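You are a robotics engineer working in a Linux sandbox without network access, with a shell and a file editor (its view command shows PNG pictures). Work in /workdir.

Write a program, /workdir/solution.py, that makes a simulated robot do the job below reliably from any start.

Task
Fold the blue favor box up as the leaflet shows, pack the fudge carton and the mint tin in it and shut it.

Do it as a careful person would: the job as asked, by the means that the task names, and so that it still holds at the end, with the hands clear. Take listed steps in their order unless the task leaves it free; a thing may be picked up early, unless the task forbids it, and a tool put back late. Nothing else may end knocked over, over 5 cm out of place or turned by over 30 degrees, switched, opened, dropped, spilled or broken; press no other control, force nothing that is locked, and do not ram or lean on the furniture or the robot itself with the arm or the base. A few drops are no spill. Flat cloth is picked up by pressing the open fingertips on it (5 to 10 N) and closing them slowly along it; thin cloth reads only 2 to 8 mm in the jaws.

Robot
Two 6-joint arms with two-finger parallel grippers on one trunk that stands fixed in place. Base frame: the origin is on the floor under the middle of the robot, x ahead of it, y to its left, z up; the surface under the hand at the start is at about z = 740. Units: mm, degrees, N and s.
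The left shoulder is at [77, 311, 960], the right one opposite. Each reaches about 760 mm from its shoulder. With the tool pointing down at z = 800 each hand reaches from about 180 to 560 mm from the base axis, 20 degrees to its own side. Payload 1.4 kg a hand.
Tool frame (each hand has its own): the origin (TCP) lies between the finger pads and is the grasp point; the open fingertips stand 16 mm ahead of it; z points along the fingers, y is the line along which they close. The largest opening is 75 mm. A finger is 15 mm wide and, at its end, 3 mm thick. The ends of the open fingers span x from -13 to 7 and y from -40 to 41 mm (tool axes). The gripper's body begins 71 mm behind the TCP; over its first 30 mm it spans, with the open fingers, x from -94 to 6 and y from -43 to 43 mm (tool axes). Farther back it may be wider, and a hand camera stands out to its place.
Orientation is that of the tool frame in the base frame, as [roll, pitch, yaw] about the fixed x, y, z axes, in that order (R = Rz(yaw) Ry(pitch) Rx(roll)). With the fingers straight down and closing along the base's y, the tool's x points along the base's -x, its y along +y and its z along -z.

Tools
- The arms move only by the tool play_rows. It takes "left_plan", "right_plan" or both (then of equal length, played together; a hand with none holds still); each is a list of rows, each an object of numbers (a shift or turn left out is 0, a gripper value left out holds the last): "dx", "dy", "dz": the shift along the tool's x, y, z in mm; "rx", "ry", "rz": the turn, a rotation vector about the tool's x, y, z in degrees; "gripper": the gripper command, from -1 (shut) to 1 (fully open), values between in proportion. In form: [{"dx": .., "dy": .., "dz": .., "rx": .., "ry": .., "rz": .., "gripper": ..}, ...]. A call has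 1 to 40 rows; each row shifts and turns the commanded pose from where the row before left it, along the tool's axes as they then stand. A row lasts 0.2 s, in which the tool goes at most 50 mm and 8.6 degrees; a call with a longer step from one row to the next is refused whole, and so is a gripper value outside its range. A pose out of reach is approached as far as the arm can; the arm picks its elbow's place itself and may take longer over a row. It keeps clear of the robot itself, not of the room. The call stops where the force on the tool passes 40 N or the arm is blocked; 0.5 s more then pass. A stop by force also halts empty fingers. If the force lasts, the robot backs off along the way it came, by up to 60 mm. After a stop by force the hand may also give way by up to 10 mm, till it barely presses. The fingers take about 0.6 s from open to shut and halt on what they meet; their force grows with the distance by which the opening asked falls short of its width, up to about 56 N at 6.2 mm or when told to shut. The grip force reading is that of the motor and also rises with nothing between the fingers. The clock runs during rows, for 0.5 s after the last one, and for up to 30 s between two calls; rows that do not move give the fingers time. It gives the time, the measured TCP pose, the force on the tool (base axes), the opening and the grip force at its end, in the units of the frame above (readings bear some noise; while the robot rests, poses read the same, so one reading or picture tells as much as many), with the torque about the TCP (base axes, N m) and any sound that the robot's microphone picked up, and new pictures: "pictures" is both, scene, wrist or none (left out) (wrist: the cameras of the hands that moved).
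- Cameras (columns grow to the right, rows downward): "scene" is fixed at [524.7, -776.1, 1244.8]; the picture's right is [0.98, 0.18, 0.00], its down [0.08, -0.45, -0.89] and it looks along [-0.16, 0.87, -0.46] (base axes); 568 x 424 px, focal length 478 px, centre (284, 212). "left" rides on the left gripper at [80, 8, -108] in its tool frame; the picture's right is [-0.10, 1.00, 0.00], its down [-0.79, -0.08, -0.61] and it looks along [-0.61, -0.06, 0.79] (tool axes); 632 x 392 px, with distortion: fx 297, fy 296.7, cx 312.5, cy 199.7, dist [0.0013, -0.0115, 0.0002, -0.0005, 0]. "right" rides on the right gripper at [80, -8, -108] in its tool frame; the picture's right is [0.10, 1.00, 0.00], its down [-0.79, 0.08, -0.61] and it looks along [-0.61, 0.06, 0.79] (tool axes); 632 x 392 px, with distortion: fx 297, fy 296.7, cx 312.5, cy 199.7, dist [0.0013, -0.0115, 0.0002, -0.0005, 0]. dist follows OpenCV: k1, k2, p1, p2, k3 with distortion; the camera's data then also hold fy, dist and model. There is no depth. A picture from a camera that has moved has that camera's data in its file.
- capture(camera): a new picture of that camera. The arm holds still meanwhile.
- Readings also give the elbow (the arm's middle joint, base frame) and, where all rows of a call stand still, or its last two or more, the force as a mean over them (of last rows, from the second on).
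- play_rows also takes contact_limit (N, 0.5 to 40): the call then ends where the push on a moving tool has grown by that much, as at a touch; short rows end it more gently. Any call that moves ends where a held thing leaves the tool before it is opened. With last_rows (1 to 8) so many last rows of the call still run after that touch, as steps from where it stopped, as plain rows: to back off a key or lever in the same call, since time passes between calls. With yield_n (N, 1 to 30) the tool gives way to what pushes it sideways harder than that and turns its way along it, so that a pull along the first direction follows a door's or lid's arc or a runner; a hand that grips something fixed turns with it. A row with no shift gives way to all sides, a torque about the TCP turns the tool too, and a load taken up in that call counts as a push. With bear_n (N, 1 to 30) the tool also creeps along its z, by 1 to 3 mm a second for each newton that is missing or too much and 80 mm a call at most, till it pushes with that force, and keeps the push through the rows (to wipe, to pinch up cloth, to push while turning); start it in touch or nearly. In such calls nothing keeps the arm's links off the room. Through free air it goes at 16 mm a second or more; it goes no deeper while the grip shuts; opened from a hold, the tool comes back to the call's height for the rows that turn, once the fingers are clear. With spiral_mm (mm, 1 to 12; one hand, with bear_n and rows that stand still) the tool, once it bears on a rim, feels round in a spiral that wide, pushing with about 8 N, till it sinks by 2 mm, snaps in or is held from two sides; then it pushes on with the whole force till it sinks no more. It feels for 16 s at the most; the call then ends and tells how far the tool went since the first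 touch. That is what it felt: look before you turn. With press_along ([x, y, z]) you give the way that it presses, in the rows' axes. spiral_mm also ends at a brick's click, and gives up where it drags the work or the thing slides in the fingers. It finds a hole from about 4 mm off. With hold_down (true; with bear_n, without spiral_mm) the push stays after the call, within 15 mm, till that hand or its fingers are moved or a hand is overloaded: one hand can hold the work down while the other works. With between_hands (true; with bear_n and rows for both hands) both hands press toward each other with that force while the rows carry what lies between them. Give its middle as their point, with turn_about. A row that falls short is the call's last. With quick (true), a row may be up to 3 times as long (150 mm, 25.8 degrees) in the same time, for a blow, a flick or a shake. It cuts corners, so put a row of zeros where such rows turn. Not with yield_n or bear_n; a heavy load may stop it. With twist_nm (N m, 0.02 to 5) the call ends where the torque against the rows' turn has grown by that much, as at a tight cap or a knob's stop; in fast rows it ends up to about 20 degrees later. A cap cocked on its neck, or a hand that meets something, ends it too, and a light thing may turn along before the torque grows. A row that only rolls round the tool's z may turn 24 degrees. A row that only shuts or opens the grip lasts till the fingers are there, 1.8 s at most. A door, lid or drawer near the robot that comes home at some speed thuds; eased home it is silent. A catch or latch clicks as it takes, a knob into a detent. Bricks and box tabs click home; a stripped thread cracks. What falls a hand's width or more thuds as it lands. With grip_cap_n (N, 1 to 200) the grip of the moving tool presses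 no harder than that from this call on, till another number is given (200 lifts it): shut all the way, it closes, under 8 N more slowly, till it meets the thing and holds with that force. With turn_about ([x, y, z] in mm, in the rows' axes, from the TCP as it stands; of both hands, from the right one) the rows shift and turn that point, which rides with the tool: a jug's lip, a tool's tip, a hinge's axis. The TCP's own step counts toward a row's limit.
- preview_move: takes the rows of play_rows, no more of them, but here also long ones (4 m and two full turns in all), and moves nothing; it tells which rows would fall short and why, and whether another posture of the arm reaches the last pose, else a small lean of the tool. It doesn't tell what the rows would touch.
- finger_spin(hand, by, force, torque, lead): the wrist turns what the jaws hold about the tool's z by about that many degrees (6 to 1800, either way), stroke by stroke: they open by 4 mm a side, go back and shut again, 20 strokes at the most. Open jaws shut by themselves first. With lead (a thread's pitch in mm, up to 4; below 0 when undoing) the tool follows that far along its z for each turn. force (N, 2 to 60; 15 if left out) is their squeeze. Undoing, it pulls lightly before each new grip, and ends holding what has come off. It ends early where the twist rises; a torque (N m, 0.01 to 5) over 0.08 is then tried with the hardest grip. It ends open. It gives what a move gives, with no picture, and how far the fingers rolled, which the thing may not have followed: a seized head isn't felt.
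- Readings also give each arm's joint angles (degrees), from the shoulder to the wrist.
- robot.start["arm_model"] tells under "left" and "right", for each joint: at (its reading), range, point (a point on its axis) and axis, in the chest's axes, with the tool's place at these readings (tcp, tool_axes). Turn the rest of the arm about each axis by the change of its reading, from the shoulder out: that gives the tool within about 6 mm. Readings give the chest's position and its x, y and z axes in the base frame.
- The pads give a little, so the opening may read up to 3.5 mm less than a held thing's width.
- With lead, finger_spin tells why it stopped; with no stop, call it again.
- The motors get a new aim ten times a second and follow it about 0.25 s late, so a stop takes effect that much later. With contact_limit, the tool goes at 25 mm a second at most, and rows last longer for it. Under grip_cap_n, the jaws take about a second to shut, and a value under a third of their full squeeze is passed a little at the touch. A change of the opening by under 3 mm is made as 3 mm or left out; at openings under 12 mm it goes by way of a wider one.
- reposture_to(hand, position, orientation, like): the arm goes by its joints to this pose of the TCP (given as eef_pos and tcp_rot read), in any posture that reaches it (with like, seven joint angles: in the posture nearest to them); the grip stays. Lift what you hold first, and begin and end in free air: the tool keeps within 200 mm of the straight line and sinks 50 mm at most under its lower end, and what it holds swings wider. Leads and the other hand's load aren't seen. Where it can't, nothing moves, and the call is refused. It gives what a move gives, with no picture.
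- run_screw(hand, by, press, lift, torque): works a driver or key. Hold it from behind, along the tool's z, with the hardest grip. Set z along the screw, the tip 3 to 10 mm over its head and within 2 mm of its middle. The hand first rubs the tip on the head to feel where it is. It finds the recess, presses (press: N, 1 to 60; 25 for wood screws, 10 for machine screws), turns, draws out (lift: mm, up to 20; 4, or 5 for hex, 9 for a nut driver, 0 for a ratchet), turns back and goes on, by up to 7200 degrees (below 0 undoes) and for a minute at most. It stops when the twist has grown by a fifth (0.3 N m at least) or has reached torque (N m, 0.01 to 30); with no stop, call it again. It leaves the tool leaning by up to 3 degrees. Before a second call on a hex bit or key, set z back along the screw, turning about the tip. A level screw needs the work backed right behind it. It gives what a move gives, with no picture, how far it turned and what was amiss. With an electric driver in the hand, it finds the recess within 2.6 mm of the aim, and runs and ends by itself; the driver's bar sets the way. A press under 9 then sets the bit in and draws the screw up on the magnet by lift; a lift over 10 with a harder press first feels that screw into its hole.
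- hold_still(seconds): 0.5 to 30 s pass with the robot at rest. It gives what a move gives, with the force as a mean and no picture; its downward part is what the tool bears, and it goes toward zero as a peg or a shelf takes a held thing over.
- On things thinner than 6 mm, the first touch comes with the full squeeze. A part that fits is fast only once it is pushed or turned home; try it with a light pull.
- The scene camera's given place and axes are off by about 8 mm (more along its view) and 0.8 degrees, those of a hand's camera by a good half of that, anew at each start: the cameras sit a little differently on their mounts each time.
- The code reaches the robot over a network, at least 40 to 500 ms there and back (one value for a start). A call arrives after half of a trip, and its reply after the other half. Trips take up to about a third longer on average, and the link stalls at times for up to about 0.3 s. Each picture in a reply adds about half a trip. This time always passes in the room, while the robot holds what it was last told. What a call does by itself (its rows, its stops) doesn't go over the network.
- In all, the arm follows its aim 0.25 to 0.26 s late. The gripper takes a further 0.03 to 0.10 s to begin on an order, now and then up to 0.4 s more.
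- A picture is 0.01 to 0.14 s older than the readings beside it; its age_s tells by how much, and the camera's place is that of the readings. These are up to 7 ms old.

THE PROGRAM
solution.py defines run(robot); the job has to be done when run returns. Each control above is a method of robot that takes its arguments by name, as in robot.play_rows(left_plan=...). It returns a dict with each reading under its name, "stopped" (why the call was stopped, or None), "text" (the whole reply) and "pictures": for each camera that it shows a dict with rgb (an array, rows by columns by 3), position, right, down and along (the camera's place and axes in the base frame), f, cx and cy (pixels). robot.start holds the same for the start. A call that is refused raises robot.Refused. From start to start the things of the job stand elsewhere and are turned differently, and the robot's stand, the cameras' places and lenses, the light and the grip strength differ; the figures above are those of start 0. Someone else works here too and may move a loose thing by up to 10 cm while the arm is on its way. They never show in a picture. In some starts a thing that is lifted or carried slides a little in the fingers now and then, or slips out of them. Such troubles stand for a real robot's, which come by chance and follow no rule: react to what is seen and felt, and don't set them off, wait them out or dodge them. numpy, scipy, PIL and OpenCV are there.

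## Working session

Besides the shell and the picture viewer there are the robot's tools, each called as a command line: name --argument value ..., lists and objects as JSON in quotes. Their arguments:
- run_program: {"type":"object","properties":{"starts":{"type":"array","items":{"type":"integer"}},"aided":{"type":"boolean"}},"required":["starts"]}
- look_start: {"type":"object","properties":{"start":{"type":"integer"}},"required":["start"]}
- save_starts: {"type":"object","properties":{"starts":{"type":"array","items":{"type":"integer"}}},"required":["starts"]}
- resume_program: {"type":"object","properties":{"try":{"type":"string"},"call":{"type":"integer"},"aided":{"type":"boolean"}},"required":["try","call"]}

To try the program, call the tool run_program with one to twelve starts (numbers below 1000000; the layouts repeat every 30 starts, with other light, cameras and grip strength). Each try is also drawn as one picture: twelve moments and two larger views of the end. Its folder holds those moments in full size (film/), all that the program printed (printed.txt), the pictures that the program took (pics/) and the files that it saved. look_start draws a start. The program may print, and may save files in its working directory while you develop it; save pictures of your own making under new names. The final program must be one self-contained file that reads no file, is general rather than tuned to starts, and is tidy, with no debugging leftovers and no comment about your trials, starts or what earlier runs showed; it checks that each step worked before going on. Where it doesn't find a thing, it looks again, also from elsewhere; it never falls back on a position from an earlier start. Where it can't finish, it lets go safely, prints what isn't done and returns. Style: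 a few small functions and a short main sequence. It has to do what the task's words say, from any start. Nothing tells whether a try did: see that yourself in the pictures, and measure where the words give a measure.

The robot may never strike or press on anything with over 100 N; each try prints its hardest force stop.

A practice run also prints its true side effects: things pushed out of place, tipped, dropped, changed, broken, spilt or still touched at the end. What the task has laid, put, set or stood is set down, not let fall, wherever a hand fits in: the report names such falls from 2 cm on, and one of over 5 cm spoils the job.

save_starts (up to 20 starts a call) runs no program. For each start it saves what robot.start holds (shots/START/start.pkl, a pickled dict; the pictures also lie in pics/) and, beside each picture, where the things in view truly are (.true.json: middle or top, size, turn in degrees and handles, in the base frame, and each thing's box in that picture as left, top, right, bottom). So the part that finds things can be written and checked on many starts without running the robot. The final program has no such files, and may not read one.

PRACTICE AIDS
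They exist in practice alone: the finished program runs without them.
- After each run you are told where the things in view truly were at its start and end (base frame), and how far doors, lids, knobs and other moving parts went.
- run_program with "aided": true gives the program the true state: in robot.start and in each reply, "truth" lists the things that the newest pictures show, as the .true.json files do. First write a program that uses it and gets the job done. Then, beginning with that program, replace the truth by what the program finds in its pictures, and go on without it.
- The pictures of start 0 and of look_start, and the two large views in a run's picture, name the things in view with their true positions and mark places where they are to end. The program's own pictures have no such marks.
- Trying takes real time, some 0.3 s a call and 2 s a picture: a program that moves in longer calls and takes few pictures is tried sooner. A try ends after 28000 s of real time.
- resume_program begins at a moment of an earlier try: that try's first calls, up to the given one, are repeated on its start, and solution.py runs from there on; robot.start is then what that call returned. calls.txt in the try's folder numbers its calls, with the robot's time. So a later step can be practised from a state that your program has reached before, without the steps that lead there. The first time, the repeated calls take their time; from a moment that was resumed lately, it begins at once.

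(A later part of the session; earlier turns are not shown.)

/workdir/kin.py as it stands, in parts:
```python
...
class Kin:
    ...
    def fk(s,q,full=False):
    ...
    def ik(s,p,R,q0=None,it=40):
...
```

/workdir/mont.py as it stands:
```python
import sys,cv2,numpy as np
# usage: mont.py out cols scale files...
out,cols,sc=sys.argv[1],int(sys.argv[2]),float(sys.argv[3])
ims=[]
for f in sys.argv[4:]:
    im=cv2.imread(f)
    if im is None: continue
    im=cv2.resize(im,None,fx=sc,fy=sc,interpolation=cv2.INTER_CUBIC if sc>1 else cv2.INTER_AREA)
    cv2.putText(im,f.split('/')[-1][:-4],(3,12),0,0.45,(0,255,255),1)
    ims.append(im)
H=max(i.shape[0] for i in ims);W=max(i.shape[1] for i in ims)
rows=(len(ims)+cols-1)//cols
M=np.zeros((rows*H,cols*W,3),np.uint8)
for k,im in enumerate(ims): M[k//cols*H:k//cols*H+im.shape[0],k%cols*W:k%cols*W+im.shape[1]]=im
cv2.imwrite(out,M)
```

View /workdir/v/a.png

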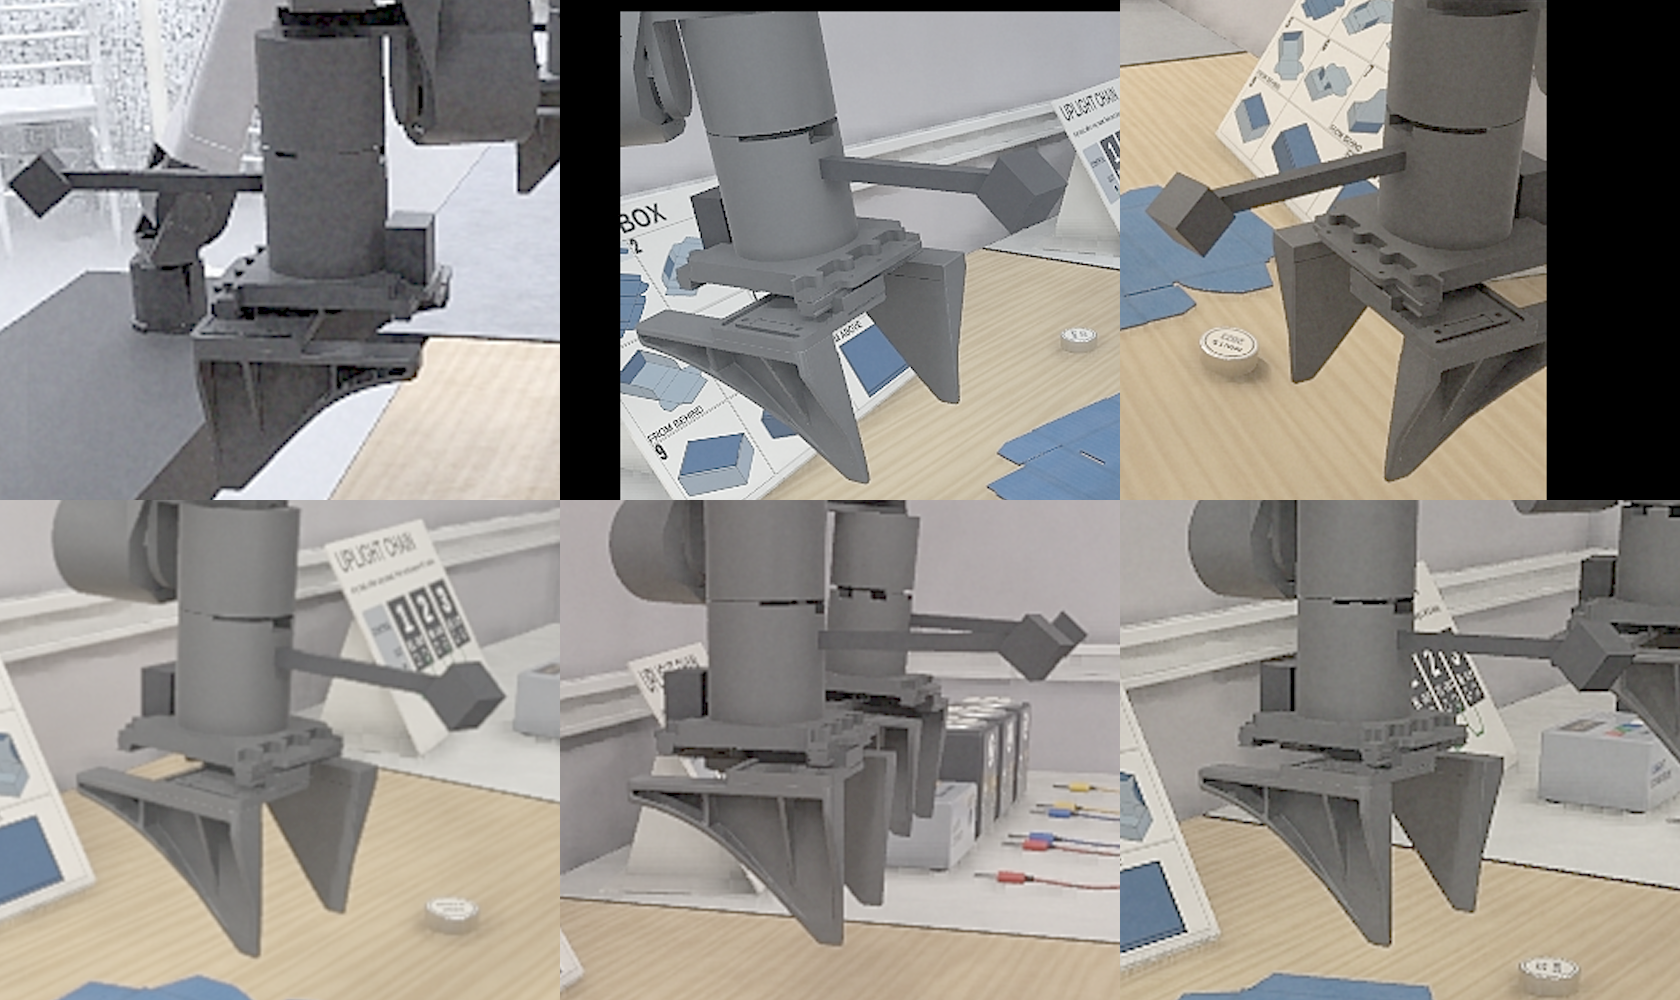

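```bash
cd /workdir; cat > t.py <<'EOF'
import pickle
from kin import *
from lib0 import *
from scipy.optimize import least_squares
np.set_printoptions(precision=2,suppress=True,linewidth=200)
st,log=pickle.load(open('runs/006_start0/log.pkl','rb'))
side='right'; K=Kin(st,side); D=[]
for e in log:
    r=e['r']; q=np.delete(r[side+'_joint angles'],2)
    if not e.get('hold'): continue
    qc,_=K.ik(*e['cmd'][side],q); p,R,P,A=K.fk(q,True)
    D.append((np.radians(qc-q),np.cross(A,(p-P)/1000),A,np.array(r[side+'_ft_force']),np.array(r[side+'_wrist_torque'])))
def model(x,d,mode):
    e,Jp,Jr,F,T=d; tau=x[:6]*e
    if mode==0: w=-np.linalg.pinv(Jp)@tau; return w-F
    J=np.c_[Jp,Jr*x[6]]
    w=-np.linalg.solve(J.T@J+x[7]**2*np.eye(6),J.T@tau); w[3:]*=x[6]
    return np.r_[w[:3]-F,(w[3:]-T)*5]
for mode in (0,1):
    s=least_squares(lambda x:np.concatenate([model(x,d,mode) for d in D]),[80,80,80,10,10,10,.3,.01],loss='soft_l1')
    print(s.x,np.array([model(s.x,d,mode) for d in D]).std(0))
print(np.std([np.r_[d[3],d[4]*5] for d in D],0))
for d in D[-8:]: print(np.degrees(d[0]),d[3],d[4],-(d[1]@d[3]+d[2]@d[4]))
EOF
python3 t.py
```

```text
[ 22.42  20.69  93.98   6.4  -12.53 103.93   0.3    0.01] [2.89 2.24 1.26]
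[  611.62   742.28   584.44  1887.88  2256.53  1848.56   106.83 -2415.88] [4.27 3.48 1.47 0.15 0.17 0.11]
[4.27 3.48 1.47 0.41 0.45 0.24]
[ 0.55 -1.34  1.17 -2.02  1.27 -0.66] [ 4.4  4.  -0.5] [0.02 0.17 0.04] [-0.39  0.14  1.67  1.09  0.37  0.08]
[ 0.68 -0.74  0.76 -1.74 -1.06  0.89] [ 3.4  2.5 -1. ] [-0.12  0.01 -0.02] [ 0.42  0.25  1.38  0.7  -0.3  -0.13]
[ 0.63  1.13 -0.59  0.94 -0.91 -0.38] [-3.5 -4.2  0.4] [ 0.05 -0.14 -0.04] [-0.05 -0.52 -1.87 -1.1  -0.03 -0.07]
[ 0.08  1.86 -0.87  0.76 -1.13  0.61] [-6.6 -2.1  1.5] [-0.06 -0.14  0.  ] [-0.56 -0.2  -1.84 -1.43  0.08  0.07]
[ 0.09 -0.49  1.79 -1.26  1.13 -0.87] [1.4 2.5 1.5] [ 0.04  0.06 -0.05] [-0.29  0.84  1.13  0.54 -0.03  0.04]
[-0.18 -2.16  1.34 -1.62 -0.88  0.65] [3.9 6.  0.1] [-0.16  0.02  0.04] [-0.74  0.66  2.09  1.49  0.1   0.2 ]
[ 0.08  1.87 -1.55  1.48 -0.9  -0.49] [-6.2 -6.3 -0.7] [ 0.05 -0.15 -0.09] [ 0.42 -1.39 -2.87 -2.   -0.15 -0.4 ]
[-0.09 -1.76  1.12 -1.24  1.29  0.81] [ 6.2  4.9 -0.9] [-0.05  0.1   0.1 ] [-0.67  0.17  2.1   1.5   0.41 -0.08]
```

```bash
cd /workdir; cat >> t.py <<'EOF'
print()
E=np.array([d[0] for d in D]); 
t1=np.array([-(d[1]@d[3]) for d in D]); t2=np.array([-(d[2]@d[4]) for d in D])
for j in range(6):
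    for nm,t in (('F',t1),('T',t2)):
        A=np.c_[E[:,j],np.ones(len(E))]; x=np.linalg.lstsq(A,t[:,j],rcond=None)[0]; print(j+1,nm,x,(t[:,j]-A@x).std().round(3),t[:,j].std().round(3),end=' | ')
    print()
for rows in ([0,1,2],[0,1,2,3],[0,1,2,3,4,5]):
    f=lambda x:np.concatenate([-np.linalg.pinv(d[1][rows])@(x[:6]*d[0]+x[6:])[rows]-d[3] for d in D])
    s=least_squares(f,[80,80,80,10,10,10]+[0]*6); print(rows,s.x,f(s.x).reshape(-1,3).std(0))
f=lambda x:np.concatenate([-np.linalg.pinv(d[2])@(x[:6]*d[0]+x[6:])-d[4] for d in D])
s=least_squares(f,[0,0,0,10,10,10]+[0]*6); print(s.x,f(s.x).reshape(-1,3).std(0))
EOF
python3 t.py | tail -10
```

```text
1 F [1.55 0.05] 0.453 0.453 | 1 T [-1.07  0.  ] 0.047 0.047 | 
2 F [-12.83  -0.09] 0.655 0.717 | 2 T [ 2.57 -0.01] 0.077 0.096 | 
3 F [78.95 -0.66] 1.044 1.687 | 3 T [-3.04  0.01] 0.082 0.096 | 
4 F [-34.5   -0.55] 0.982 1.211 | 4 T [4.15 0.03] 0.045 0.096 | 
5 F [ 1.95 -0.04] 0.198 0.2 | 5 T [ 4.4 -0. ] 0.021 0.076 | 
6 F [-0.05 -0.03] 0.115 0.115 | 6 T [ 3.05 -0.  ] 0.036 0.05 | 
[0, 1, 2] [  6.7   24.13  34.83 379.89  54.73   3.41   0.03  -0.17  -0.51   0.     0.     0.  ] [2.49 1.87 2.16]
[0, 1, 2, 3] [   8.45   15.36   93.45   -6.8  -174.06  -56.67    0.04   -0.49   -0.18   -1.11    0.      0.  ] [2.65 2.06 1.42]
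[0, 1, 2, 3, 4, 5] [ 18.37  14.78  99.95  -5.33  -2.5  -78.97   0.35  -0.77   0.25  -1.7    0.94   0.58] [2.64 2.02 1.36]
[-0.21  2.88  1.56 11.29  4.25  4.41 -0.    8.37 -0.26 -8.03 -0.   -0.01] [0.03 0.03 0.03]
```

```bash
cd /workdir; cat > lib1.py <<'EOF'
import numpy as np, cv2, pickle
from scipy.spatial.transform import Rotation as Rot
np.set_printoptions(precision=1, suppress=True, linewidth=200)
X,Y,Z=np.eye(3)
def rpy(a): return Rot.from_euler('xyz', a, degrees=True).as_matrix()
def rot(a,deg):
    x,y,z=np.array(a,float)/np.linalg.norm(a); th=np.radians(deg); c,s=np.cos(th),np.sin(th); C=1-c
    return np.array([[c+x*x*C,x*y*C-z*s,x*z*C+y*s],[y*x*C+z*s,c+y*y*C,y*z*C-x*s],[z*x*C-y*s,z*y*C+x*s,c+z*z*C]])
def rotvec(R): return Rot.from_matrix(R).as_rotvec(degrees=True)
DOWN=np.diag([-1.,1,-1]); TIP=np.array([0,0,16.])
BAND=np.array([.35,1.5,1.05,1.5,1.2,.8]); BIAS=np.array([0,0,.1,-.5,0,0])
class Arm:
    def __init__(s,robot,side):
        s.robot=robot; s.side=side; st=robot.start
        m=st['arm_model'][side] if 'arm_model' in st else MODEL[side]; k=[0,1,3,4,5,6]
        s.at=np.array(m['at'])[k]; s.rng=np.array(m['range'])[k]
        s.pt=np.array(m['point'])[k]+st['chest position']; s.ax=np.array(m['axis'])[k]
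        s.ax/=np.linalg.norm(s.ax,axis=1)[:,None]
        s.tcp=np.array(m['tcp'])+st['chest position']; s.R0=Rot.from_matrix(np.array(m['tool_axes']).T).as_matrix()
        s.off=np.zeros(6); s.read(st); s.cmd=(np.array(st[side+'_eef_pos']),rpy(st[side+'_tcp_rot']))
        s.qd=s.q.copy(); s.qc=s.q.copy(); s.dir=np.zeros(6); s.anchor=s.q.copy(); s.trim=np.zeros(6); s.goal=s.pose()
    def read(s,r):
        s.q=np.delete(r[s.side+'_joint angles'],2); s.F=np.array(r[s.side+'_ft_force']); s.width=r[s.side+'_width']
    def fk(s,q,full=False):
        R=np.eye(3); t=np.zeros(3); P=[];A=[]
        for i in range(6):
            P.append(R@s.pt[i]+t); A.append(R@s.ax[i]); Q=rot(s.ax[i],q[i]-s.at[i])
            t=t+R@(s.pt[i]-Q@s.pt[i]); R=R@Q
        return (R@s.tcp+t,R@s.R0,np.array(P),np.array(A)) if full else (R@s.tcp+t,R@s.R0)
    def pose(s,q=None):
        p,R=s.fk((s.q if q is None else q)+s.off); return p+R@TIP,R
    def ik(s,p,R,q0=None):
        q=np.array(s.qd if q0 is None else q0,float)+s.off; p=p-R@TIP
        for _ in range(40):
            pp,RR,P,A=s.fk(q,True); e=np.r_[(p-pp)/200,np.radians(rotvec(R@RR.T))]
            if np.linalg.norm(e)<2e-4: break
            J=np.vstack([np.cross(A,pp-P).T/200,A.T]); d=J.T@np.linalg.solve(J@J.T+1e-3*np.eye(6),e)
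            q=np.clip(q+np.degrees(d)*min(1,0.5/max(1e-9,np.abs(d).max())),s.rng[:,0]+s.off+[5,5,12,4,4,3],s.rng[:,1]+s.off-4)
        return q-s.off,np.linalg.norm(e)*200
    def path(s,way,v=20,w=6):
        out=[]
        for p,R in way:
            p0,R0=s.goal; p=np.array(p,float); rv=rotvec(R0.T@R)
            n=int(max(1,np.ceil(np.linalg.norm(p-p0)/v),np.ceil(np.linalg.norm(rv)/w)))
            for i in range(1,n+1):
                s.qd,e=s.ik(p0+(p-p0)*i/n,R0@Rot.from_rotvec(rv*i/n,degrees=True).as_matrix())
                if e>2 and i==n: print('IK',s.side,p,round(e),s.qd)
                d=s.qd-s.anchor; mv=np.abs(d)>.12
                s.dir[mv]=np.sign(d[mv]); s.anchor[mv]=s.qd[mv]
                out+=s.rows(s.qd+BIAS+BAND*s.dir+s.trim)
            s.goal=(p,R)
        return out
    def rows(s,qc):
        s.qc=qc=np.clip(qc,s.rng[:,0]+1,s.rng[:,1]-1); p,R=s.fk(qc); p0,R0=s.cmd; rv=rotvec(R0.T@R)
        n=int(max(1,np.ceil(np.linalg.norm(p-p0)/49),np.ceil(np.linalg.norm(rv)/8.5))); out=[]
        for i in range(n):
            l=(R0@Rot.from_rotvec(rv*i/n,degrees=True).as_matrix()).T@(p-p0)/n
            out.append(dict(zip(('dx','dy','dz','rx','ry','rz'),map(float,np.r_[l,rv/n]))))
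        s.cmd=(p,R); return out
    def nudge(s,tol=.15):
        e=s.qd-s.q; qc=s.qc.copy()
        for j in range(6):
            if abs(e[j])>tol*(1,1,1,2,2,4)[j]:
                if np.sign(e[j])==s.dir[j]: qc[j]+=e[j]
                else: s.dir[j]=np.sign(e[j]); qc[j]=s.qd[j]+BIAS[j]+BAND[j]*s.dir[j]*.9
        s.anchor=s.qd.copy(); return s.rows(qc)
class Rig:
    def __init__(s,robot):
        s.robot=robot; s.L=Arm(robot,'left'); s.R=Arm(robot,'right'); s.last=robot.start; s.log=[]
    def play(s,plans,grip=None,still=0,pics=None,**kw):
        n=max(map(len,plans.values()))+still
        P={a.side+'_plan':rows+[{'dx':0.} for _ in range(n-len(rows))] for a,rows in plans.items()}
        if grip is not None:
            for r in P.values(): r[0]['gripper']=float(grip/37.5-1)
        for i in range(0,n,40):
            s.last=s.robot.play_rows(**{k:r[i:i+40] for k,r in P.items()},**({'pictures':pics} if pics and i+40>=n else {}),**kw)
            if s.last['stopped']: print('STOPPED',s.last['stopped'])
        s.L.read(s.last); s.R.read(s.last)
        s.log.append(dict(r=s.last,qc=(s.L.qc,s.R.qc),qd=(s.L.qd,s.R.qd)))
        return s.last
    def go(s,a,way,v=20,w=6,fix=0,still=1,pics=None,**kw):
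        s.play({a:a.path(way,v,w)},still=still,pics=None if fix else pics,**kw)
        for i in range(fix): s.play({a:a.nudge()},still=1,pics=pics if i==fix-1 else None)
    def truth(s): return {t['name'].replace('blue favor box','').strip() or 'box':t for t in s.last.get('truth',[])}
    def frame(s):
        T=s.truth(); b=T['box']; a=b['yaw']-90
        return np.r_[b['centre'][:2],740.],rot(Z,a)
    def say(s,tag,a=None,names=()):
        T=s.truth(); o=tag
        if a is not None:
            c,B=s.frame(); o+=f" goal{B.T@(a.goal[0]-c)} at{B.T@(a.pose()[0]-c)} e{a.qc-a.q} F{a.F@B}"
        if 'box' in T: o+=f" box{T['box']['centre']},{T['box']['yaw']},{T['box']['tilt']}"
        o+=' '+' '.join(f"{n}={T[n]['now']:.0f}" for n in names if n in T)
        open('log.txt','a').write(o+'\n')
EOF
cat > body.py <<'EOF'
def run(robot):
    g=Rig(robot); L,R=g.L,g.R
    R.off=np.array([-1.12,0.85,-1.36,2.36,-0.10,-4.58]); R.goal=R.pose()
    c,B=g.frame(); W=lambda u,v,z:c+B@[u,v,z]
    N=['left side','left front ear','left back ear']
    RL=rot(Z,-40)@rot(Y,-20)@DOWN
    RR=B@rot(X,35)@DOWN
    g.play({L:L.path([(W(0,40,60),RL)],40,8),R:R.path([(W(0,-165,60),RR)],40,8)},grip=0,still=3)
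    g.say('hover',L); g.say('hover',R)
    for i in range(3):
        g.play({L:L.nudge(),R:R.nudge()},still=1); g.say('fix',L); g.say('fix',R)
    for z in (30,15,5,-5,-15,-25):
        g.go(L,[(W(0,40,z),RL)],v=10); g.say('L down',L)
    for z in (30,15,8,4,0,-4,-8):
        g.go(R,[(W(0,-165,z),RR)],v=10); g.say('R down',R)
    robot.capture(camera='right');robot.capture(camera='scene')
    for v in (-155,-150,-145,-140,-135,-130,-125,-120):
        g.go(R,[(W(0,v,-6),RR)],v=5); g.say('R in',R,N)
    robot.capture(camera='right');robot.capture(camera='scene')
    for v,z in ((-120,0),(-120,5),(-120,10),(-118,15),(-114,20),(-108,28),(-100,34),(-90,38),(-80,40)):
        g.go(R,[(W(0,v,z),RR)],v=5); g.say('R up',R,N)
    robot.capture(camera='right');robot.capture(camera='scene')
    g.go(R,[(W(0,-160,60),RR)],v=10,pics='both'); g.say('R off',R,N)
    for i in range(3): g.last=robot.hold_still(seconds=3); g.say('wait',None,N)
EOF
cat lib1.py body.py > solution.py
```

```text
(no output)
```

run_program --starts '[0]' --aided true

```text
start 0: the program ran to its end; ended at 55 s after 44 calls; force stops 0; side effects: fv box is still touched; picture: runs/007_start0/film.png
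truly, at the start (base frame, mm): blue favor box middle [403.0, -22.0, 741.0], turned 106.0 degrees; fudge carton middle [449.0, 230.0, 749.0], turned -125.0 degrees; blue favor box inside top [401.0, -22.0, 743.0], turned 106.0 degrees; mint tin middle [407.0, -253.0, 749.0], turned -165.0 degrees; blue favor box left lid wing middle [264.0, -165.0, 741.0], turned to 0.0 degrees (shut 90.0, open 0.0); blue favor box left back ear middle [349.0, -153.0, 741.0], turned to 0.0 degrees (shut 90.0, open 0.0); blue favor box lid middle [240.0, -67.0, 741.0], turned to -0.0 degrees (shut 90.0, open 0.0); blue favor box back wall middle [319.0, -45.0, 741.0], turned to -0.0 degrees (shut 90.0, open 0.0); blue favor box left side middle [433.0, -130.0, 741.0], turned to -0.0 degrees (shut 90.0, open 0.0); blue favor box lid flap middle [165.0, -88.0, 741.0], turned to -0.0 degrees (shut 90.0, open 0.0); blue favor box right lid wing middle [210.0, 29.0, 741.0], turned to 0.0 degrees (shut 90.0, open 0.0); blue favor box left front ear middle [517.0, -106.0, 741.0], turned to -0.0 degrees (shut 90.0, open 0.0); blue favor box right back ear middle [289.0, 63.0, 741.0], turned to 0.0 degrees (shut 90.0, open 0.0); blue favor box front wall middle [487.0, 1.0, 741.0], turned to -0.0 degrees (shut 90.0, open 0.0); blue favor box right side middle [373.0, 86.0, 741.0], turned to -0.0 degrees (shut 90.0, open 0.0); blue favor box wall top middle [515.0, 9.0, 741.0], turned to -0.0 degrees (shut 90.0, open 0.0)
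truly, at the end (base frame, mm): blue favor box middle [404.0, -23.0, 741.0], turned 105.0 degrees; fudge carton middle [449.0, 230.0, 749.0], turned -125.0 degrees; blue favor box inside top [403.0, -23.0, 743.0], turned 105.0 degrees; mint tin middle [407.0, -253.0, 749.0], turned -165.0 degrees; blue favor box right side middle [374.0, 86.0, 741.0], turned to 0.1 degrees (shut 90.0, open 0.0); blue favor box left side middle [434.0, -131.0, 742.0], turned to 0.0 degrees (shut 90.0, open 0.0); blue favor box back wall middle [320.0, -46.0, 741.0], turned to 0.1 degrees (shut 90.0, open 0.0); blue favor box front wall middle [488.0, 1.0, 742.0], turned to 0.0 degrees (shut 90.0, open 0.0); blue favor box right back ear middle [291.0, 62.0, 742.0], turned to 0.1 degrees (shut 90.0, open 0.0); blue favor box right front ear middle [459.0, 109.0, 742.0], turned to 0.0 degrees (shut 90.0, open 0.0); blue favor box left front ear middle [518.0, -107.0, 742.0], turned to 0.0 degrees (shut 90.0, open 0.0); blue favor box wall top middle [516.0, 8.0, 742.0], turned to -0.0 degrees (shut 90.0, open 0.0); blue favor box left back ear middle [350.0, -154.0, 742.0], turned to 0.1 degrees (shut 90.0, open 0.0); blue favor box inner wall middle [544.0, 16.0, 742.0], turned to -0.0 degrees (shut 90.0, open 0.0); blue favor box lid middle [241.0, -68.0, 742.0], turned to -0.0 degrees (shut 90.0, open 0.0); blue favor box right lid wing middle [212.0, 29.0, 742.0], turned to 0.0 degrees (shut 90.0, open 0.0)
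truly, parts that move: blue favor box left lid wing turns from 90 (shut) to 0 (open) degrees: 0 at the start, 0 to 0 on the way, -0 at the end; blue favor box left back ear turns from 90 (shut) to 0 (open) degrees: 0 at the start, 0 to 0.1 on the way, 0.1 at the end; blue favor box lid turns from 90 (shut) to 0 (open) degrees: -0 at the start, -0 to -0 on the way, -0 at the end; blue favor box back wall turns from 90 (shut) to 0 (open) degrees: -0 at the start, -0 to 0.1 on the way, 0.1 at the end; blue favor box left side turns from 90 (shut) to 0 (open) degrees: -0 at the start, -0 to -0 on the way, 0 at the end; blue favor box lid flap turns from 90 (shut) to 0 (open) degrees: -0 at the start, -0 to -0 on the way, -0 at the end; blue favor box right lid wing turns from 90 (shut) to 0 (open) degrees: 0 at the start, 0 to 0 on the way, 0 at the end; blue favor box left front ear turns from 90 (shut) to 0 (open) degrees: -0 at the start, -0 to -0 on the way, 0 at the end
```

```bash
cd /workdir; D=$(ls -d runs/* | tail -1); cat $D/log.txt;  python3 mont.py v/a.png 4 0.7 $(ls $D/pics/*.png | tail -n +4)
```

```text
hover goal[-0. 40. 60.] at[-0.8 39.2 56.5] e[ 0.3  1.5 -1.9 -0.5  1.4  1. ] F[-2.1  3.7  0.8] box[403.0, -22.0, 741.0],106.0,0 
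hover goal[  -0. -165.   60.] at[   3.5 -169.2   56.7] e[ 0.1  0.   1.   0.3 -1.1 -0.4] F[-3.3  2.   0. ] box[403.0, -22.0, 741.0],106.0,0 
fix goal[-0. 40. 60.] at[ 1.4 37.2 58.8] e[ 0.3  1.5 -2.3  2.2  1.2  1.1] F[-3.2  5.   0.7] box[403.0, -22.0, 741.0],106.0,0 
fix goal[  -0. -165.   60.] at[   0.9 -166.2   54.4] e[ 0.5 -2.7  2.1 -2.1 -1.  -0.4] F[ 6.9 -3.3 -1.7] box[403.0, -22.0, 741.0],106.0,0 
fix goal[-0. 40. 60.] at[-0.4 38.5 60.8] e[ 0.2  1.5 -2.1  2.1  1.2  1.1] F[-4.4  5.2  1. ] box[403.0, -22.0, 741.0],106.0,0 
fix goal[  -0. -165.   60.] at[  -0.1 -163.1   60.6] e[ 0.3 -2.4  1.6 -1.5 -1.  -0.4] F[ 8.1 -3.4 -2.2] box[403.0, -22.0, 741.0],106.0,0 
fix goal[-0. 40. 60.] at[-3.7 47.5 55.7] e[-0.2  1.5  0.3  1.5  1.2  1. ] F[-0.6  0.6  1.5] box[403.0, -22.0, 741.0],106.0,0 
fix goal[  -0. -165.   60.] at[  -1.6 -165.2   58.9] e[-0.2  1.5 -1.4  1.1 -1.1 -0.4] F[-7.8  3.3  0.5] box[403.0, -22.0, 741.0],106.0,0 
L down goal[-0. 40. 30.] at[ 0.8 41.5 26.3] e[-0.2  1.2  0.7 -1.2  1.   0.8] F[ 0.7 -0.1  2.8] box[403.0, -22.0, 741.0],106.0,0 
L down goal[-0. 40. 15.] at[ 0.6 41.9 11.5] e[-0.2  1.2  0.7 -1.4  1.   0.8] F[0.4 0.6 2.6] box[403.0, -22.0, 741.0],106.0,0 
L down goal[-0. 40.  5.] at[ 0.9 39.9  7.2] e[-0.3  1.8  1.1 -2.1  1.   0.7] F[-0.5  0.2  5.7] box[403.0, -22.0, 741.0],106.0,0 
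L down goal[-0. 40. -5.] at[ 0.6 40.4  6.1] e[-0.3  3.1  1.4 -3.7  1.   0.7] F[-2.6  1.5 11.1] box[403.0, -22.0, 741.0],106.0,0 
L down goal[ -0.  40. -15.] at[ 0.9 40.   5.6] e[-0.3  4.4  1.6 -5.2  1.   0.7] F[-2.6  4.2 16.7] box[403.0, -22.0, 741.0],106.0,0 
L down goal[ -0.  40. -25.] at[ 0.9 39.9  4.9] e[-0.3  5.8  1.7 -6.7  1.   0.7] F[-5.2  4.8 23.5] box[403.0, -22.0, 741.0],106.0,0 
R down goal[  -0. -165.   30.] at[   0.3 -166.    28. ] e[-0.2  1.9  0.  -0.7 -1.  -0.4] F[0.7 0.3 2. ] box[403.0, -22.0, 741.0],106.0,0 
R down goal[  -0. -165.   15.] at[   0.1 -166.    13.7] e[-0.2  1.8  0.3 -1.1 -1.  -0.4] F[0.2 0.7 2.3] box[403.0, -22.0, 741.0],106.0,0 
R down goal[  -0. -165.    8.] at[   0.6 -166.1    7.3] e[-0.2  1.8  0.4 -1.1 -1.  -0.4] F[-0.4  0.3  3.1] box[403.0, -22.0, 741.0],106.0,0 
R down goal[  -0. -165.    4.] at[   0.2 -166.     4.1] e[-0.2  2.1  0.1 -0.9 -1.  -0.4] F[ 0.8 -0.1  1.4] box[403.0, -22.0, 741.0],106.0,0 
R down goal[  -0. -165.    0.] at[  -0.1 -166.    -1.3] e[-0.2  1.9  0.1 -0.8 -1.  -0.4] F[-0.9 -0.1  3. ] box[403.0, -22.0, 741.0],106.0,0 
R down goal[   2.9 -165.    -4. ] at[   3.5 -166.1   -2.3] e[-0.2  2.3  0.1 -1.  -1.  -0.4] F[0.3 0.  4. ] box[403.0, -22.0, 741.0],105.0,0 
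R down goal[   2.9 -165.    -8. ] at[   3.7 -165.6   -2.8] e[-0.2  2.7  0.1 -1.4 -0.8 -0.4] F[-0.5 -0.8  4.8] box[403.0, -22.0, 741.0],105.0,0 
R in goal[   2.7 -155.    -6. ] at[   5.  -161.8   -1. ] e[ 1.4 -0.9  1.3 -2.3 -1.   0.7] F[ 7.9 -6.4  0.7] box[403.0, -22.0, 741.0],105.0,0 left side=0 left front ear=-0 left back ear=0
R in goal[   2.6 -150.    -6. ] at[   6.2 -159.1   -0.8] e[ 1.6 -0.9  1.5 -2.4 -1.2  0.9] F[ 7.5 -6.8  0.7] box[403.0, -22.0, 741.0],105.0,0 left side=0 left front ear=-0 left back ear=0
R in goal[   2.5 -145.    -6. ] at[   6.6 -154.6   -1. ] e[ 1.5 -0.6  1.1 -1.9 -1.5  0.8] F[ 7.7 -5.9  1. ] box[403.0, -22.0, 741.0],105.0,0 left side=0 left front ear=-0 left back ear=0
R in goal[   2.4 -140.    -6. ] at[   7.7 -151.2   -0.7] e[ 1.6 -0.7  1.5 -2.1 -1.8  0.8] F[ 7.2 -6.4  2.5] box[403.0, -22.0, 741.0],105.0,0 left side=0 left front ear=-0 left back ear=0
R in goal[   2.4 -135.    -6. ] at[   8.5 -146.7   -0.7] e[ 1.6 -0.6  1.4 -1.8 -1.9  0.8] F[ 6.2 -6.8  2.4] box[403.0, -22.0, 741.0],105.0,0 left side=0 left front ear=-0 left back ear=0
R in goal[   2.3 -130.    -6. ] at[   8.7 -143.1   -1.2] e[ 1.7 -0.6  1.3 -1.7 -2.   1.1] F[ 7.4 -7.9  2.4] box[403.0, -22.0, 741.0],105.0,0 left side=0 left front ear=0 left back ear=0
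R in goal[   2.2 -125.    -6. ] at[   9.3 -142.8   -0.8] e[ 2.3 -0.6  1.7 -2.1 -2.3  1.4] F[ 6.6 -8.1  2.3] box[403.0, -22.0, 741.0],105.0,0 left side=0 left front ear=0 left back ear=0
R in goal[   2.1 -120.    -6. ] at[   9.1 -142.4   -1. ] e[ 2.7 -0.5  1.5 -2.2 -2.8  1.7] F[ 7.3 -9.6  2.2] box[403.0, -22.0, 741.0],105.0,0 left side=0 left front ear=0 left back ear=0
R up goal[   2.1 -120.     0. ] at[   7.8 -141.8   -0. ] e[ 2.5 -0.9  1.2  1.6 -3.2  1.5] F[ 8.4 -8.7 -0.3] box[403.0, -22.0, 741.0],105.0,0 left side=0 left front ear=0 left back ear=0
R up goal[   2.1 -120.     5. ] at[   6.1 -141.4    0.3] e[ 2.4 -1.3  0.8  2.1 -3.4  1.5] F[ 6.6 -7.6 -2. ] box[403.0, -22.0, 741.0],105.0,0 left side=0 left front ear=0 left back ear=0
R up goal[   2.1 -120.    10. ] at[   6.2 -141.9    1. ] e[ 2.4 -1.7  0.7  2.8 -3.6  1.5] F[ 8.  -7.7 -2.8] box[403.0, -22.0, 741.0],105.0,0 left side=0 left front ear=0 left back ear=0
R up goal[   1.1 -117.7   15. ] at[  -2.3 -115.4   10.6] e[ 0.1 -1.6  0.2  1.9 -1.3  0.6] F[ 6.8 -1.3 -2.3] box[404.0, -22.0, 741.0],105.0,0 left side=0 left front ear=0 left back ear=0
R up goal[   1.  -113.7   20. ] at[  -2.6 -113.3   14.1] e[ 0.4 -2.   0.5  1.6 -1.2  0.5] F[ 6.6 -1.2 -3.4] box[404.0, -22.0, 741.0],105.0,0 left side=0 left front ear=0 left back ear=0
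R up goal[   0.9 -107.7   28. ] at[  -3.3 -107.8   22.6] e[ 0.4 -1.7  0.1  1.8 -1.2  0.5] F[ 7.7 -1.1 -3.5] box[404.0, -22.0, 741.0],105.0,0 left side=0 left front ear=0 left back ear=0
R up goal[  0.8 -99.7  34. ] at[ -2.9 -99.5  26. ] e[ 0.4 -2.3  0.3 -1.  -1.   0.7] F[ 5.2 -0.4 -2.3] box[404.0, -22.0, 741.0],105.0,0 left side=0 left front ear=0 left back ear=0
R up goal[  0.6 -89.7  38. ] at[ -1.9 -90.2  31.2] e[ 0.5 -2.4  0.9 -1.5 -1.1  0.7] F[ 6.7 -1.9 -2.6] box[404.0, -22.0, 741.0],105.0,0 left side=0 left front ear=0 left back ear=0
R up goal[  0.4 -79.7  40. ] at[ -1.2 -79.3  34. ] e[ 0.4 -2.3  1.  -1.5 -1.1  0.5] F[ 7.7 -0.8 -1.9] box[404.0, -22.0, 741.0],105.0,0 left side=0 left front ear=0 left back ear=0
R off goal[   1.8 -159.7   60. ] at[   2.7 -160.3   60.2] e[-0.4  2.  -1.5  1.7  1.  -0.9] F[-9.   2.2  0.8] box[404.0, -22.0, 741.0],105.0,0 left side=0 left front ear=0 left back ear=0
wait box[404.0, -23.0, 741.0],105.0,0 left side=0 left front ear=0 left back ear=0
wait box[404.0, -23.0, 741.0],105.0,0 left side=0 left front ear=0 left back ear=0
wait box[404.0, -23.0, 741.0],105.0,0 left side=0 left front ear=0 left back ear=0
```

View /workdir/v/a.png

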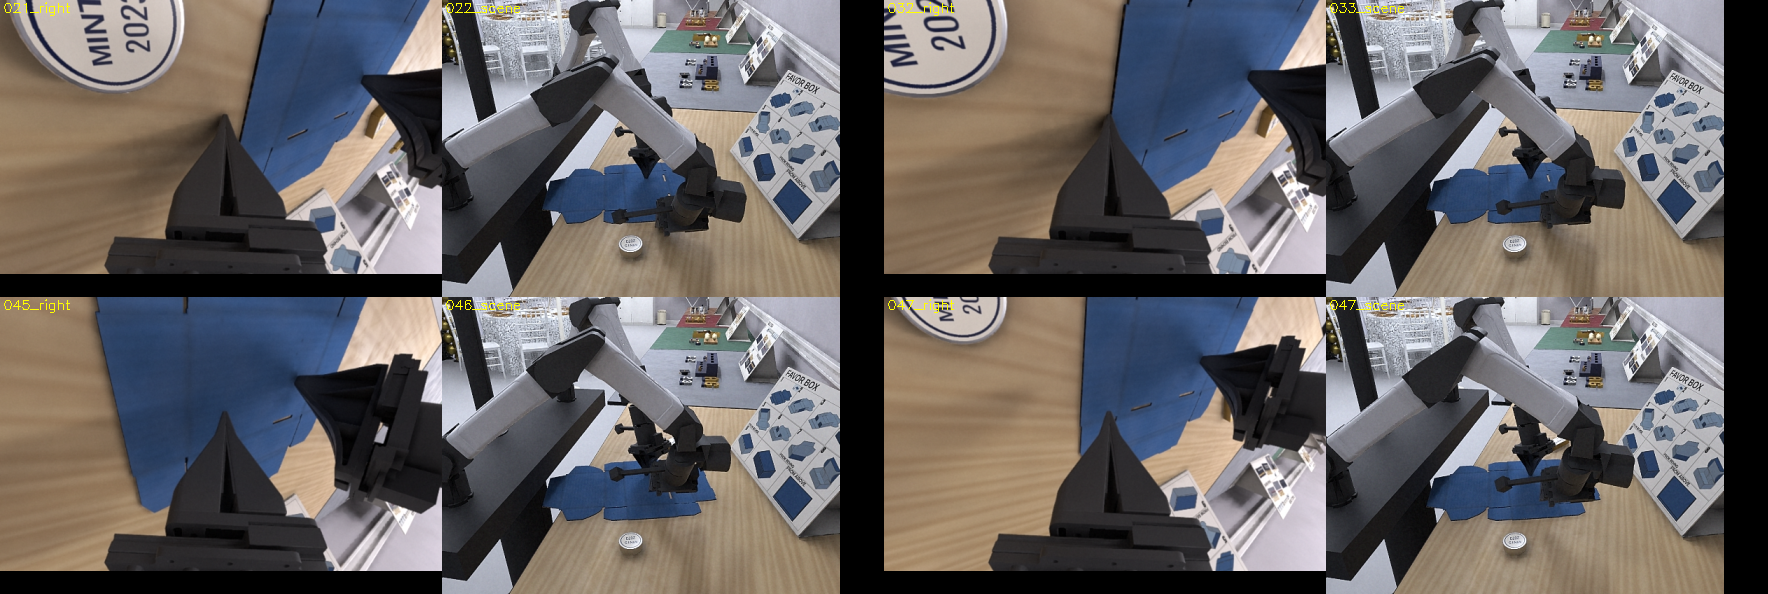

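```bash
cd /workdir; cat > body.py <<'EOF'
def run(robot):
    g=Rig(robot); L,R=g.L,g.R
    R.off=np.array([-1.12,0.85,-1.36,2.36,-0.10,-4.58]); R.goal=R.pose()
    c,B=g.frame(); W=lambda u,v,z:c+B@[u,v,z]
    N=['left side','left front ear','left back ear']
    RL=rot(Z,-50)@rot(Y,-25)@DOWN
    g.play({L:L.path([(W(0,55,60),RL)],40,8)},grip=0)
    g.go(L,[(W(0,55,-12),RL)],v=10); g.say('L down',L)
    for th in (12,25,3):
        RR=B@rot(X,th)@DOWN
        F=lambda v,z:(W(0,v,z)+RR@[0,37.5,0],RR)
        g.go(R,[F(-155,40)],v=40); g.go(R,[F(-155,-8)],v=8); g.say('R down',R)
        g.go(R,[F(-120,-8)],v=5,pics='wrist'); g.say('R in',R,N)
        for v,z in ((-120,0),(-120,10),(-120,20),(-118,30),(-110,38)):
            g.go(R,[F(v,z)],v=4); g.say('R up',R,N)
        robot.capture(camera='right')
        if g.truth()['left side']['now']>10: break
    for a,z in ((-100,40),(-90,40),(-80,40),(-70,38),(-60,34),(-50,28)):
        g.go(R,[F(a,z)],v=5,pics='wrist'); g.say('R fold',R,N)
        g.go(R,[F(-135,z)],v=10); g.say('   off',None,N)
    for i in range(3): g.last=robot.hold_still(seconds=5); g.say('wait',None,N)
EOF
cat lib1.py body.py > solution.py
```

```text
(no output)
```

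run_program --starts '[0]' --aided true

```text
start 0: the program ran to its end; ended at 93 s after 44 calls; force stops 0; side effects: fv box is still touched; picture: runs/008_start0/film.png
truly, at the start (base frame, mm): blue favor box middle [403.0, -22.0, 741.0], turned 106.0 degrees; fudge carton middle [449.0, 230.0, 749.0], turned -125.0 degrees; blue favor box inside top [401.0, -22.0, 743.0], turned 106.0 degrees; mint tin middle [407.0, -253.0, 749.0], turned -165.0 degrees; blue favor box left lid wing middle [264.0, -165.0, 741.0], turned to 0.0 degrees (shut 90.0, open 0.0); blue favor box left back ear middle [349.0, -153.0, 741.0], turned to 0.0 degrees (shut 90.0, open 0.0); blue favor box lid middle [240.0, -67.0, 741.0], turned to -0.0 degrees (shut 90.0, open 0.0); blue favor box back wall middle [319.0, -45.0, 741.0], turned to -0.0 degrees (shut 90.0, open 0.0); blue favor box left side middle [433.0, -130.0, 741.0], turned to -0.0 degrees (shut 90.0, open 0.0); blue favor box lid flap middle [165.0, -88.0, 741.0], turned to -0.0 degrees (shut 90.0, open 0.0); blue favor box right lid wing middle [210.0, 29.0, 741.0], turned to 0.0 degrees (shut 90.0, open 0.0); blue favor box left front ear middle [517.0, -106.0, 741.0], turned to -0.0 degrees (shut 90.0, open 0.0); blue favor box right back ear middle [289.0, 63.0, 741.0], turned to 0.0 degrees (shut 90.0, open 0.0); blue favor box front wall middle [487.0, 1.0, 741.0], turned to -0.0 degrees (shut 90.0, open 0.0); blue favor box right side middle [373.0, 86.0, 741.0], turned to -0.0 degrees (shut 90.0, open 0.0); blue favor box wall top middle [515.0, 9.0, 741.0], turned to -0.0 degrees (shut 90.0, open 0.0)
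truly, at the end (base frame, mm): blue favor box middle [406.0, -25.0, 741.0], turned 105.0 degrees; fudge carton middle [449.0, 230.0, 749.0], turned -125.0 degrees; blue favor box inside top [405.0, -25.0, 743.0], turned 105.0 degrees; mint tin middle [407.0, -253.0, 749.0], turned -165.0 degrees; blue favor box left side middle [436.0, -133.0, 742.0], turned to -0.0 degrees (shut 90.0, open 0.0); blue favor box right side middle [377.0, 83.0, 742.0], turned to 0.2 degrees (shut 90.0, open 0.0); blue favor box left front ear middle [521.0, -110.0, 742.0], turned to -0.0 degrees (shut 90.0, open 0.0); blue favor box left back ear middle [352.0, -156.0, 742.0], turned to 0.0 degrees (shut 90.0, open 0.0); blue favor box right back ear middle [293.0, 60.0, 742.0], turned to 0.1 degrees (shut 90.0, open 0.0); blue favor box right front ear middle [461.0, 106.0, 742.0], turned to -0.0 degrees (shut 90.0, open 0.0); blue favor box back wall middle [322.0, -48.0, 741.0], turned to 0.1 degrees (shut 90.0, open 0.0); blue favor box front wall middle [491.0, -2.0, 742.0], turned to 0.0 degrees (shut 90.0, open 0.0); blue favor box wall top middle [518.0, 6.0, 742.0], turned to -0.0 degrees (shut 90.0, open 0.0); blue favor box inner wall middle [546.0, 13.0, 742.0], turned to -0.0 degrees (shut 90.0, open 0.0); blue favor box right lid wing middle [214.0, 27.0, 741.0], turned to 0.0 degrees (shut 90.0, open 0.0); blue favor box left lid wing middle [267.0, -168.0, 742.0], turned to -0.0 degrees (shut 90.0, open 0.0)
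truly, parts that move: blue favor box left lid wing turns from 90 (shut) to 0 (open) degrees: 0 at the start, 0 to 0 on the way, -0 at the end; blue favor box left back ear turns from 90 (shut) to 0 (open) degrees: 0 at the start, 0 to 0 on the way, 0 at the end; blue favor box lid turns from 90 (shut) to 0 (open) degrees: -0 at the start, -0.1 to -0 on the way, -0.1 at the end; blue favor box back wall turns from 90 (shut) to 0 (open) degrees: -0 at the start, -0 to 0.1 on the way, 0.1 at the end; blue favor box left side turns from 90 (shut) to 0 (open) degrees: -0 at the start, -0 to 8.3 on the way, -0 at the end; blue favor box lid flap turns from 90 (shut) to 0 (open) degrees: -0 at the start, -0 to -0 on the way, -0 at the end; blue favor box right lid wing turns from 90 (shut) to 0 (open) degrees: 0 at the start, 0 to 0 on the way, 0 at the end; blue favor box left front ear turns from 90 (shut) to 0 (open) degrees: -0 at the start, -0 to -0 on the way, -0 at the end
```

```bash
cd /workdir; D=$(ls -d runs/* | tail -1); cat $D/log.txt | sed 's/left //g';  python3 mont.py v/a.png 4 0.55 $(ls $D/pics/*.png | tail -n +4)
```

```text
L down goal[ -0.  55. -12.] at[-2.  57.   5.8] e[ 0.2  4.5  1.5 -5.8  1.   0.8] F[-2.5  5.9 20.6] box[403.0, -22.0, 741.0],106.0,0 
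R down goal[   0.  -118.3   -0.2] at[  -0.7 -117.9    5.3] e[-0.4  2.2  1.2 -2.9 -1.2 -0.6] F[-0.3  1.2  7.8] box[403.0, -22.0, 741.0],106.0,0 
R in goal[  0.  -83.3  -0.2] at[   1.8 -101.7    4. ] e[ 1.6  2.5 -1.2 -2.6 -4.1  1.3] F[-6.9 -4.8  4.1] box[403.0, -22.0, 741.0],106.0,0 side=-0 front ear=-0 back ear=0
R up goal[  0.  -83.3   7.8] at[   0.7 -101.8    6.4] e[ 1.6 -1.1 -1.5  1.1 -4.1  1.3] F[-1.6 -6.  -3.1] box[403.0, -22.0, 741.0],106.0,0 side=0 front ear=-0 back ear=0
R up goal[  0.  -83.3  17.8] at[   0.6 -101.8    8.8] e[ 1.6 -2.2 -1.5  1.9 -4.1  1.3] F[ 0.1 -5.1 -3.4] box[403.0, -22.0, 741.0],106.0,0 side=2 front ear=-0 back ear=0
R up goal[  0.  -83.3  27.8] at[   0.2 -101.8   15.2] e[ 1.6 -2.4 -1.9  2.6 -4.1  1.3] F[ 1.9 -3.9 -4.5] box[403.0, -22.0, 741.0],106.0,0 side=8 front ear=-0 back ear=0
R up goal[  0.  -81.3  37.8] at[ -2.9 -79.3  31.8] e[ 0.  -2.  -1.6  1.8 -1.2  0.6] F[-0.6 -1.7 -3.2] box[403.0, -22.0, 741.0],106.0,0 side=-0 front ear=-0 back ear=0
R up goal[ -0.  -73.3  45.8] at[ -1.9 -72.5  39.3] e[ 0.2 -2.2 -1.4  1.7 -1.2  0.5] F[ 1.  -0.4 -3.3] box[403.0, -22.0, 741.0],106.0,0 side=-0 front ear=-0 back ear=0
R down goal[  -0.7 -119.8    7.8] at[  -0.2 -123.7   13.9] e[ 0.1  2.1  1.6 -3.2 -1.3 -0.5] F[ 0.9 -1.7  8.6] box[404.0, -23.0, 741.0],106.0,0 
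R in goal[ -0.7 -84.8   7.8] at[   3.7 -105.7   13.7] e[ 1.9 -0.3  1.5 -3.1 -4.5  1.2] F[ 5.5 -6.8  4.4] box[404.0, -23.0, 741.0],106.0,0 side=-0 front ear=-0 back ear=0
R up goal[ -0.7 -84.8  15.8] at[   3.1 -103.6   15.1] e[ 1.7 -1.  -0.9  1.  -4.3  1.1] F[ 0.6 -4.7 -1.8] box[404.0, -23.0, 741.0],106.0,0 side=-0 front ear=-0 back ear=0
R up goal[ -0.7 -84.8  25.8] at[   2.2 -104.2   15.8] e[ 1.7 -2.1 -1.3  2.2 -4.5  1.1] F[-0.8 -5.8 -2.9] box[404.0, -23.0, 741.0],106.0,0 side=0 front ear=-0 back ear=0
R up goal[ -0.7 -84.8  35.8] at[   1.9 -103.5   22.4] e[ 1.6 -2.7 -1.   2.2 -4.5  1.1] F[-0.4 -4.9 -4.4] box[404.0, -23.0, 741.0],106.0,0 side=7 front ear=-0 back ear=0
R up goal[ -0.7 -82.8  45.8] at[ -3.3 -79.1  39.2] e[-0.2 -2.2 -1.3  1.6 -1.5  0.3] F[-0.1  0.1 -4.4] box[404.0, -23.0, 741.0],106.0,0 side=0 front ear=-0 back ear=0
R up goal[  0.6 -74.8  53.8] at[ -2.2 -73.4  47.6] e[ 0.1 -2.1 -1.5  1.6 -1.5  0.3] F[ 0.4 -0.8 -3.6] box[404.0, -23.0, 741.0],105.0,0 side=0 front ear=-0 back ear=0
R down goal[   1.3 -116.3   -6. ] at[   1.2 -115.4   -0.8] e[ 0.1  2.2  1.2 -2.7  0.7  0.4] F[-1.2 -0.2  7.6] box[404.0, -23.0, 741.0],105.0,0 
R in goal[  0.7 -81.3  -6. ] at[  2.3 -96.1   0.8] e[ 1.   2.1 -0.3 -0.7 -1.9  1.2] F[-7.4 -4.3  4.4] box[404.0, -23.0, 741.0],105.0,0 side=0 front ear=-0 back ear=0
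R up goal[  0.7 -81.3   2. ] at[  1.6 -90.2   3.4] e[ 0.4 -1.5 -0.5  0.2 -1.5  0.7] F[ 0.9 -0.  -1.9] box[404.0, -23.0, 741.0],105.0,0 side=-0 front ear=-0 back ear=0
R up goal[  0.7 -81.3  12. ] at[  1.6 -88.5   5.9] e[ 0.4 -2.5 -0.5  1.1 -1.   0.7] F[-0.5 -0.1 -2.9] box[404.0, -23.0, 741.0],105.0,0 side=-0 front ear=-0 back ear=0
R up goal[  0.7 -81.3  22. ] at[  2.1 -88.4  16.2] e[ 0.4 -2.4 -0.5  1.1 -1.   0.6] F[ 0.1 -0.7 -2.1] box[404.0, -23.0, 741.0],105.0,0 side=-0 front ear=-0 back ear=0
R up goal[  0.7 -79.3  32. ] at[ -0.4 -87.   24.7] e[ 0.5 -2.4 -1.   1.2 -0.8  0.8] F[-0.  -0.5 -3.5] box[404.0, -23.0, 741.0],105.0,0 side=-0 front ear=-0 back ear=0
R up goal[ -0.4 -71.1  40. ] at[ -1.5 -77.8  31.8] e[ 0.3 -2.6 -1.   1.2 -0.8  0.7] F[-0.1 -0.2 -3.8] box[405.0, -23.0, 741.0],105.0,0 side=-0 front ear=-0 back ear=0
R fold goal[ -0.6 -61.1  42. ] at[ -1.2 -67.6  33.8] e[ 0.4  0.5 -1.1  1.4 -0.8  0.4] F[-5.4 -2.3 -0.5] box[405.0, -23.0, 741.0],105.0,0 side=-0 front ear=-0 back ear=0
   off box[405.0, -23.0, 741.0],105.0,0 side=-0 front ear=-0 back ear=0
R fold goal[ -0.8 -51.1  42. ] at[  3.1 -59.3  40.9] e[ 0.7  1.5 -1.1  1.5 -0.8  1.1] F[-6.8 -4.8  0.8] box[405.0, -23.0, 741.0],105.0,0 side=-0 front ear=-0 back ear=0
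   off box[405.0, -24.0, 741.0],105.0,0 side=-0 front ear=-0 back ear=0
R fold goal[ -0.7 -40.1  42. ] at[ -0.  -58.   40.1] e[ 1.7  1.  -0.6 -0.2 -1.   1.9] F[-8.5 -6.2  1.4] box[405.0, -24.0, 741.0],105.0,0 side=-0 front ear=-0 back ear=0
   off box[405.0, -24.0, 741.0],105.0,0 side=-0 front ear=-0 back ear=0
R fold goal[ -0.8 -30.1  40. ] at[  0.6 -58.6  41.1] e[ 2.4  1.8 -1.3 -0.3 -2.3  2.4] F[ -8.  -10.    1.7] box[405.0, -24.0, 741.0],105.0,0 side=-0 front ear=-0 back ear=0
   off box[405.0, -24.0, 741.0],105.0,0 side=-0 front ear=-0 back ear=0
R fold goal[ -1.  -20.1  36. ] at[ -0.5 -60.4  39.7] e[ 3.3  2.  -1.1 -1.7 -3.5  3.3] F[ -8.1 -12.1   2.8] box[405.0, -24.0, 741.0],105.0,0 side=-0 front ear=-0 back ear=0
   off box[406.0, -24.0, 741.0],105.0,0 side=-0 front ear=-0 back ear=0
R fold goal[-2.2 -9.8 30. ] at[ -2.  -61.7  35.1] e[ 4.7  2.8 -2.5 -1.4 -3.4  4.4] F[ -8.7 -13.1   3.3] box[406.0, -24.0, 741.0],105.0,0 side=-0 front ear=-0 back ear=0
   off box[406.0, -24.0, 741.0],105.0,0 side=-0 front ear=-0 back ear=0
wait box[406.0, -24.0, 741.0],105.0,0 side=-0 front ear=-0 back ear=0
wait box[406.0, -25.0, 741.0],105.0,0 side=-0 front ear=-0 back ear=0
wait box[406.0, -25.0, 741.0],105.0,0 side=-0 front ear=-0 back ear=0
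```

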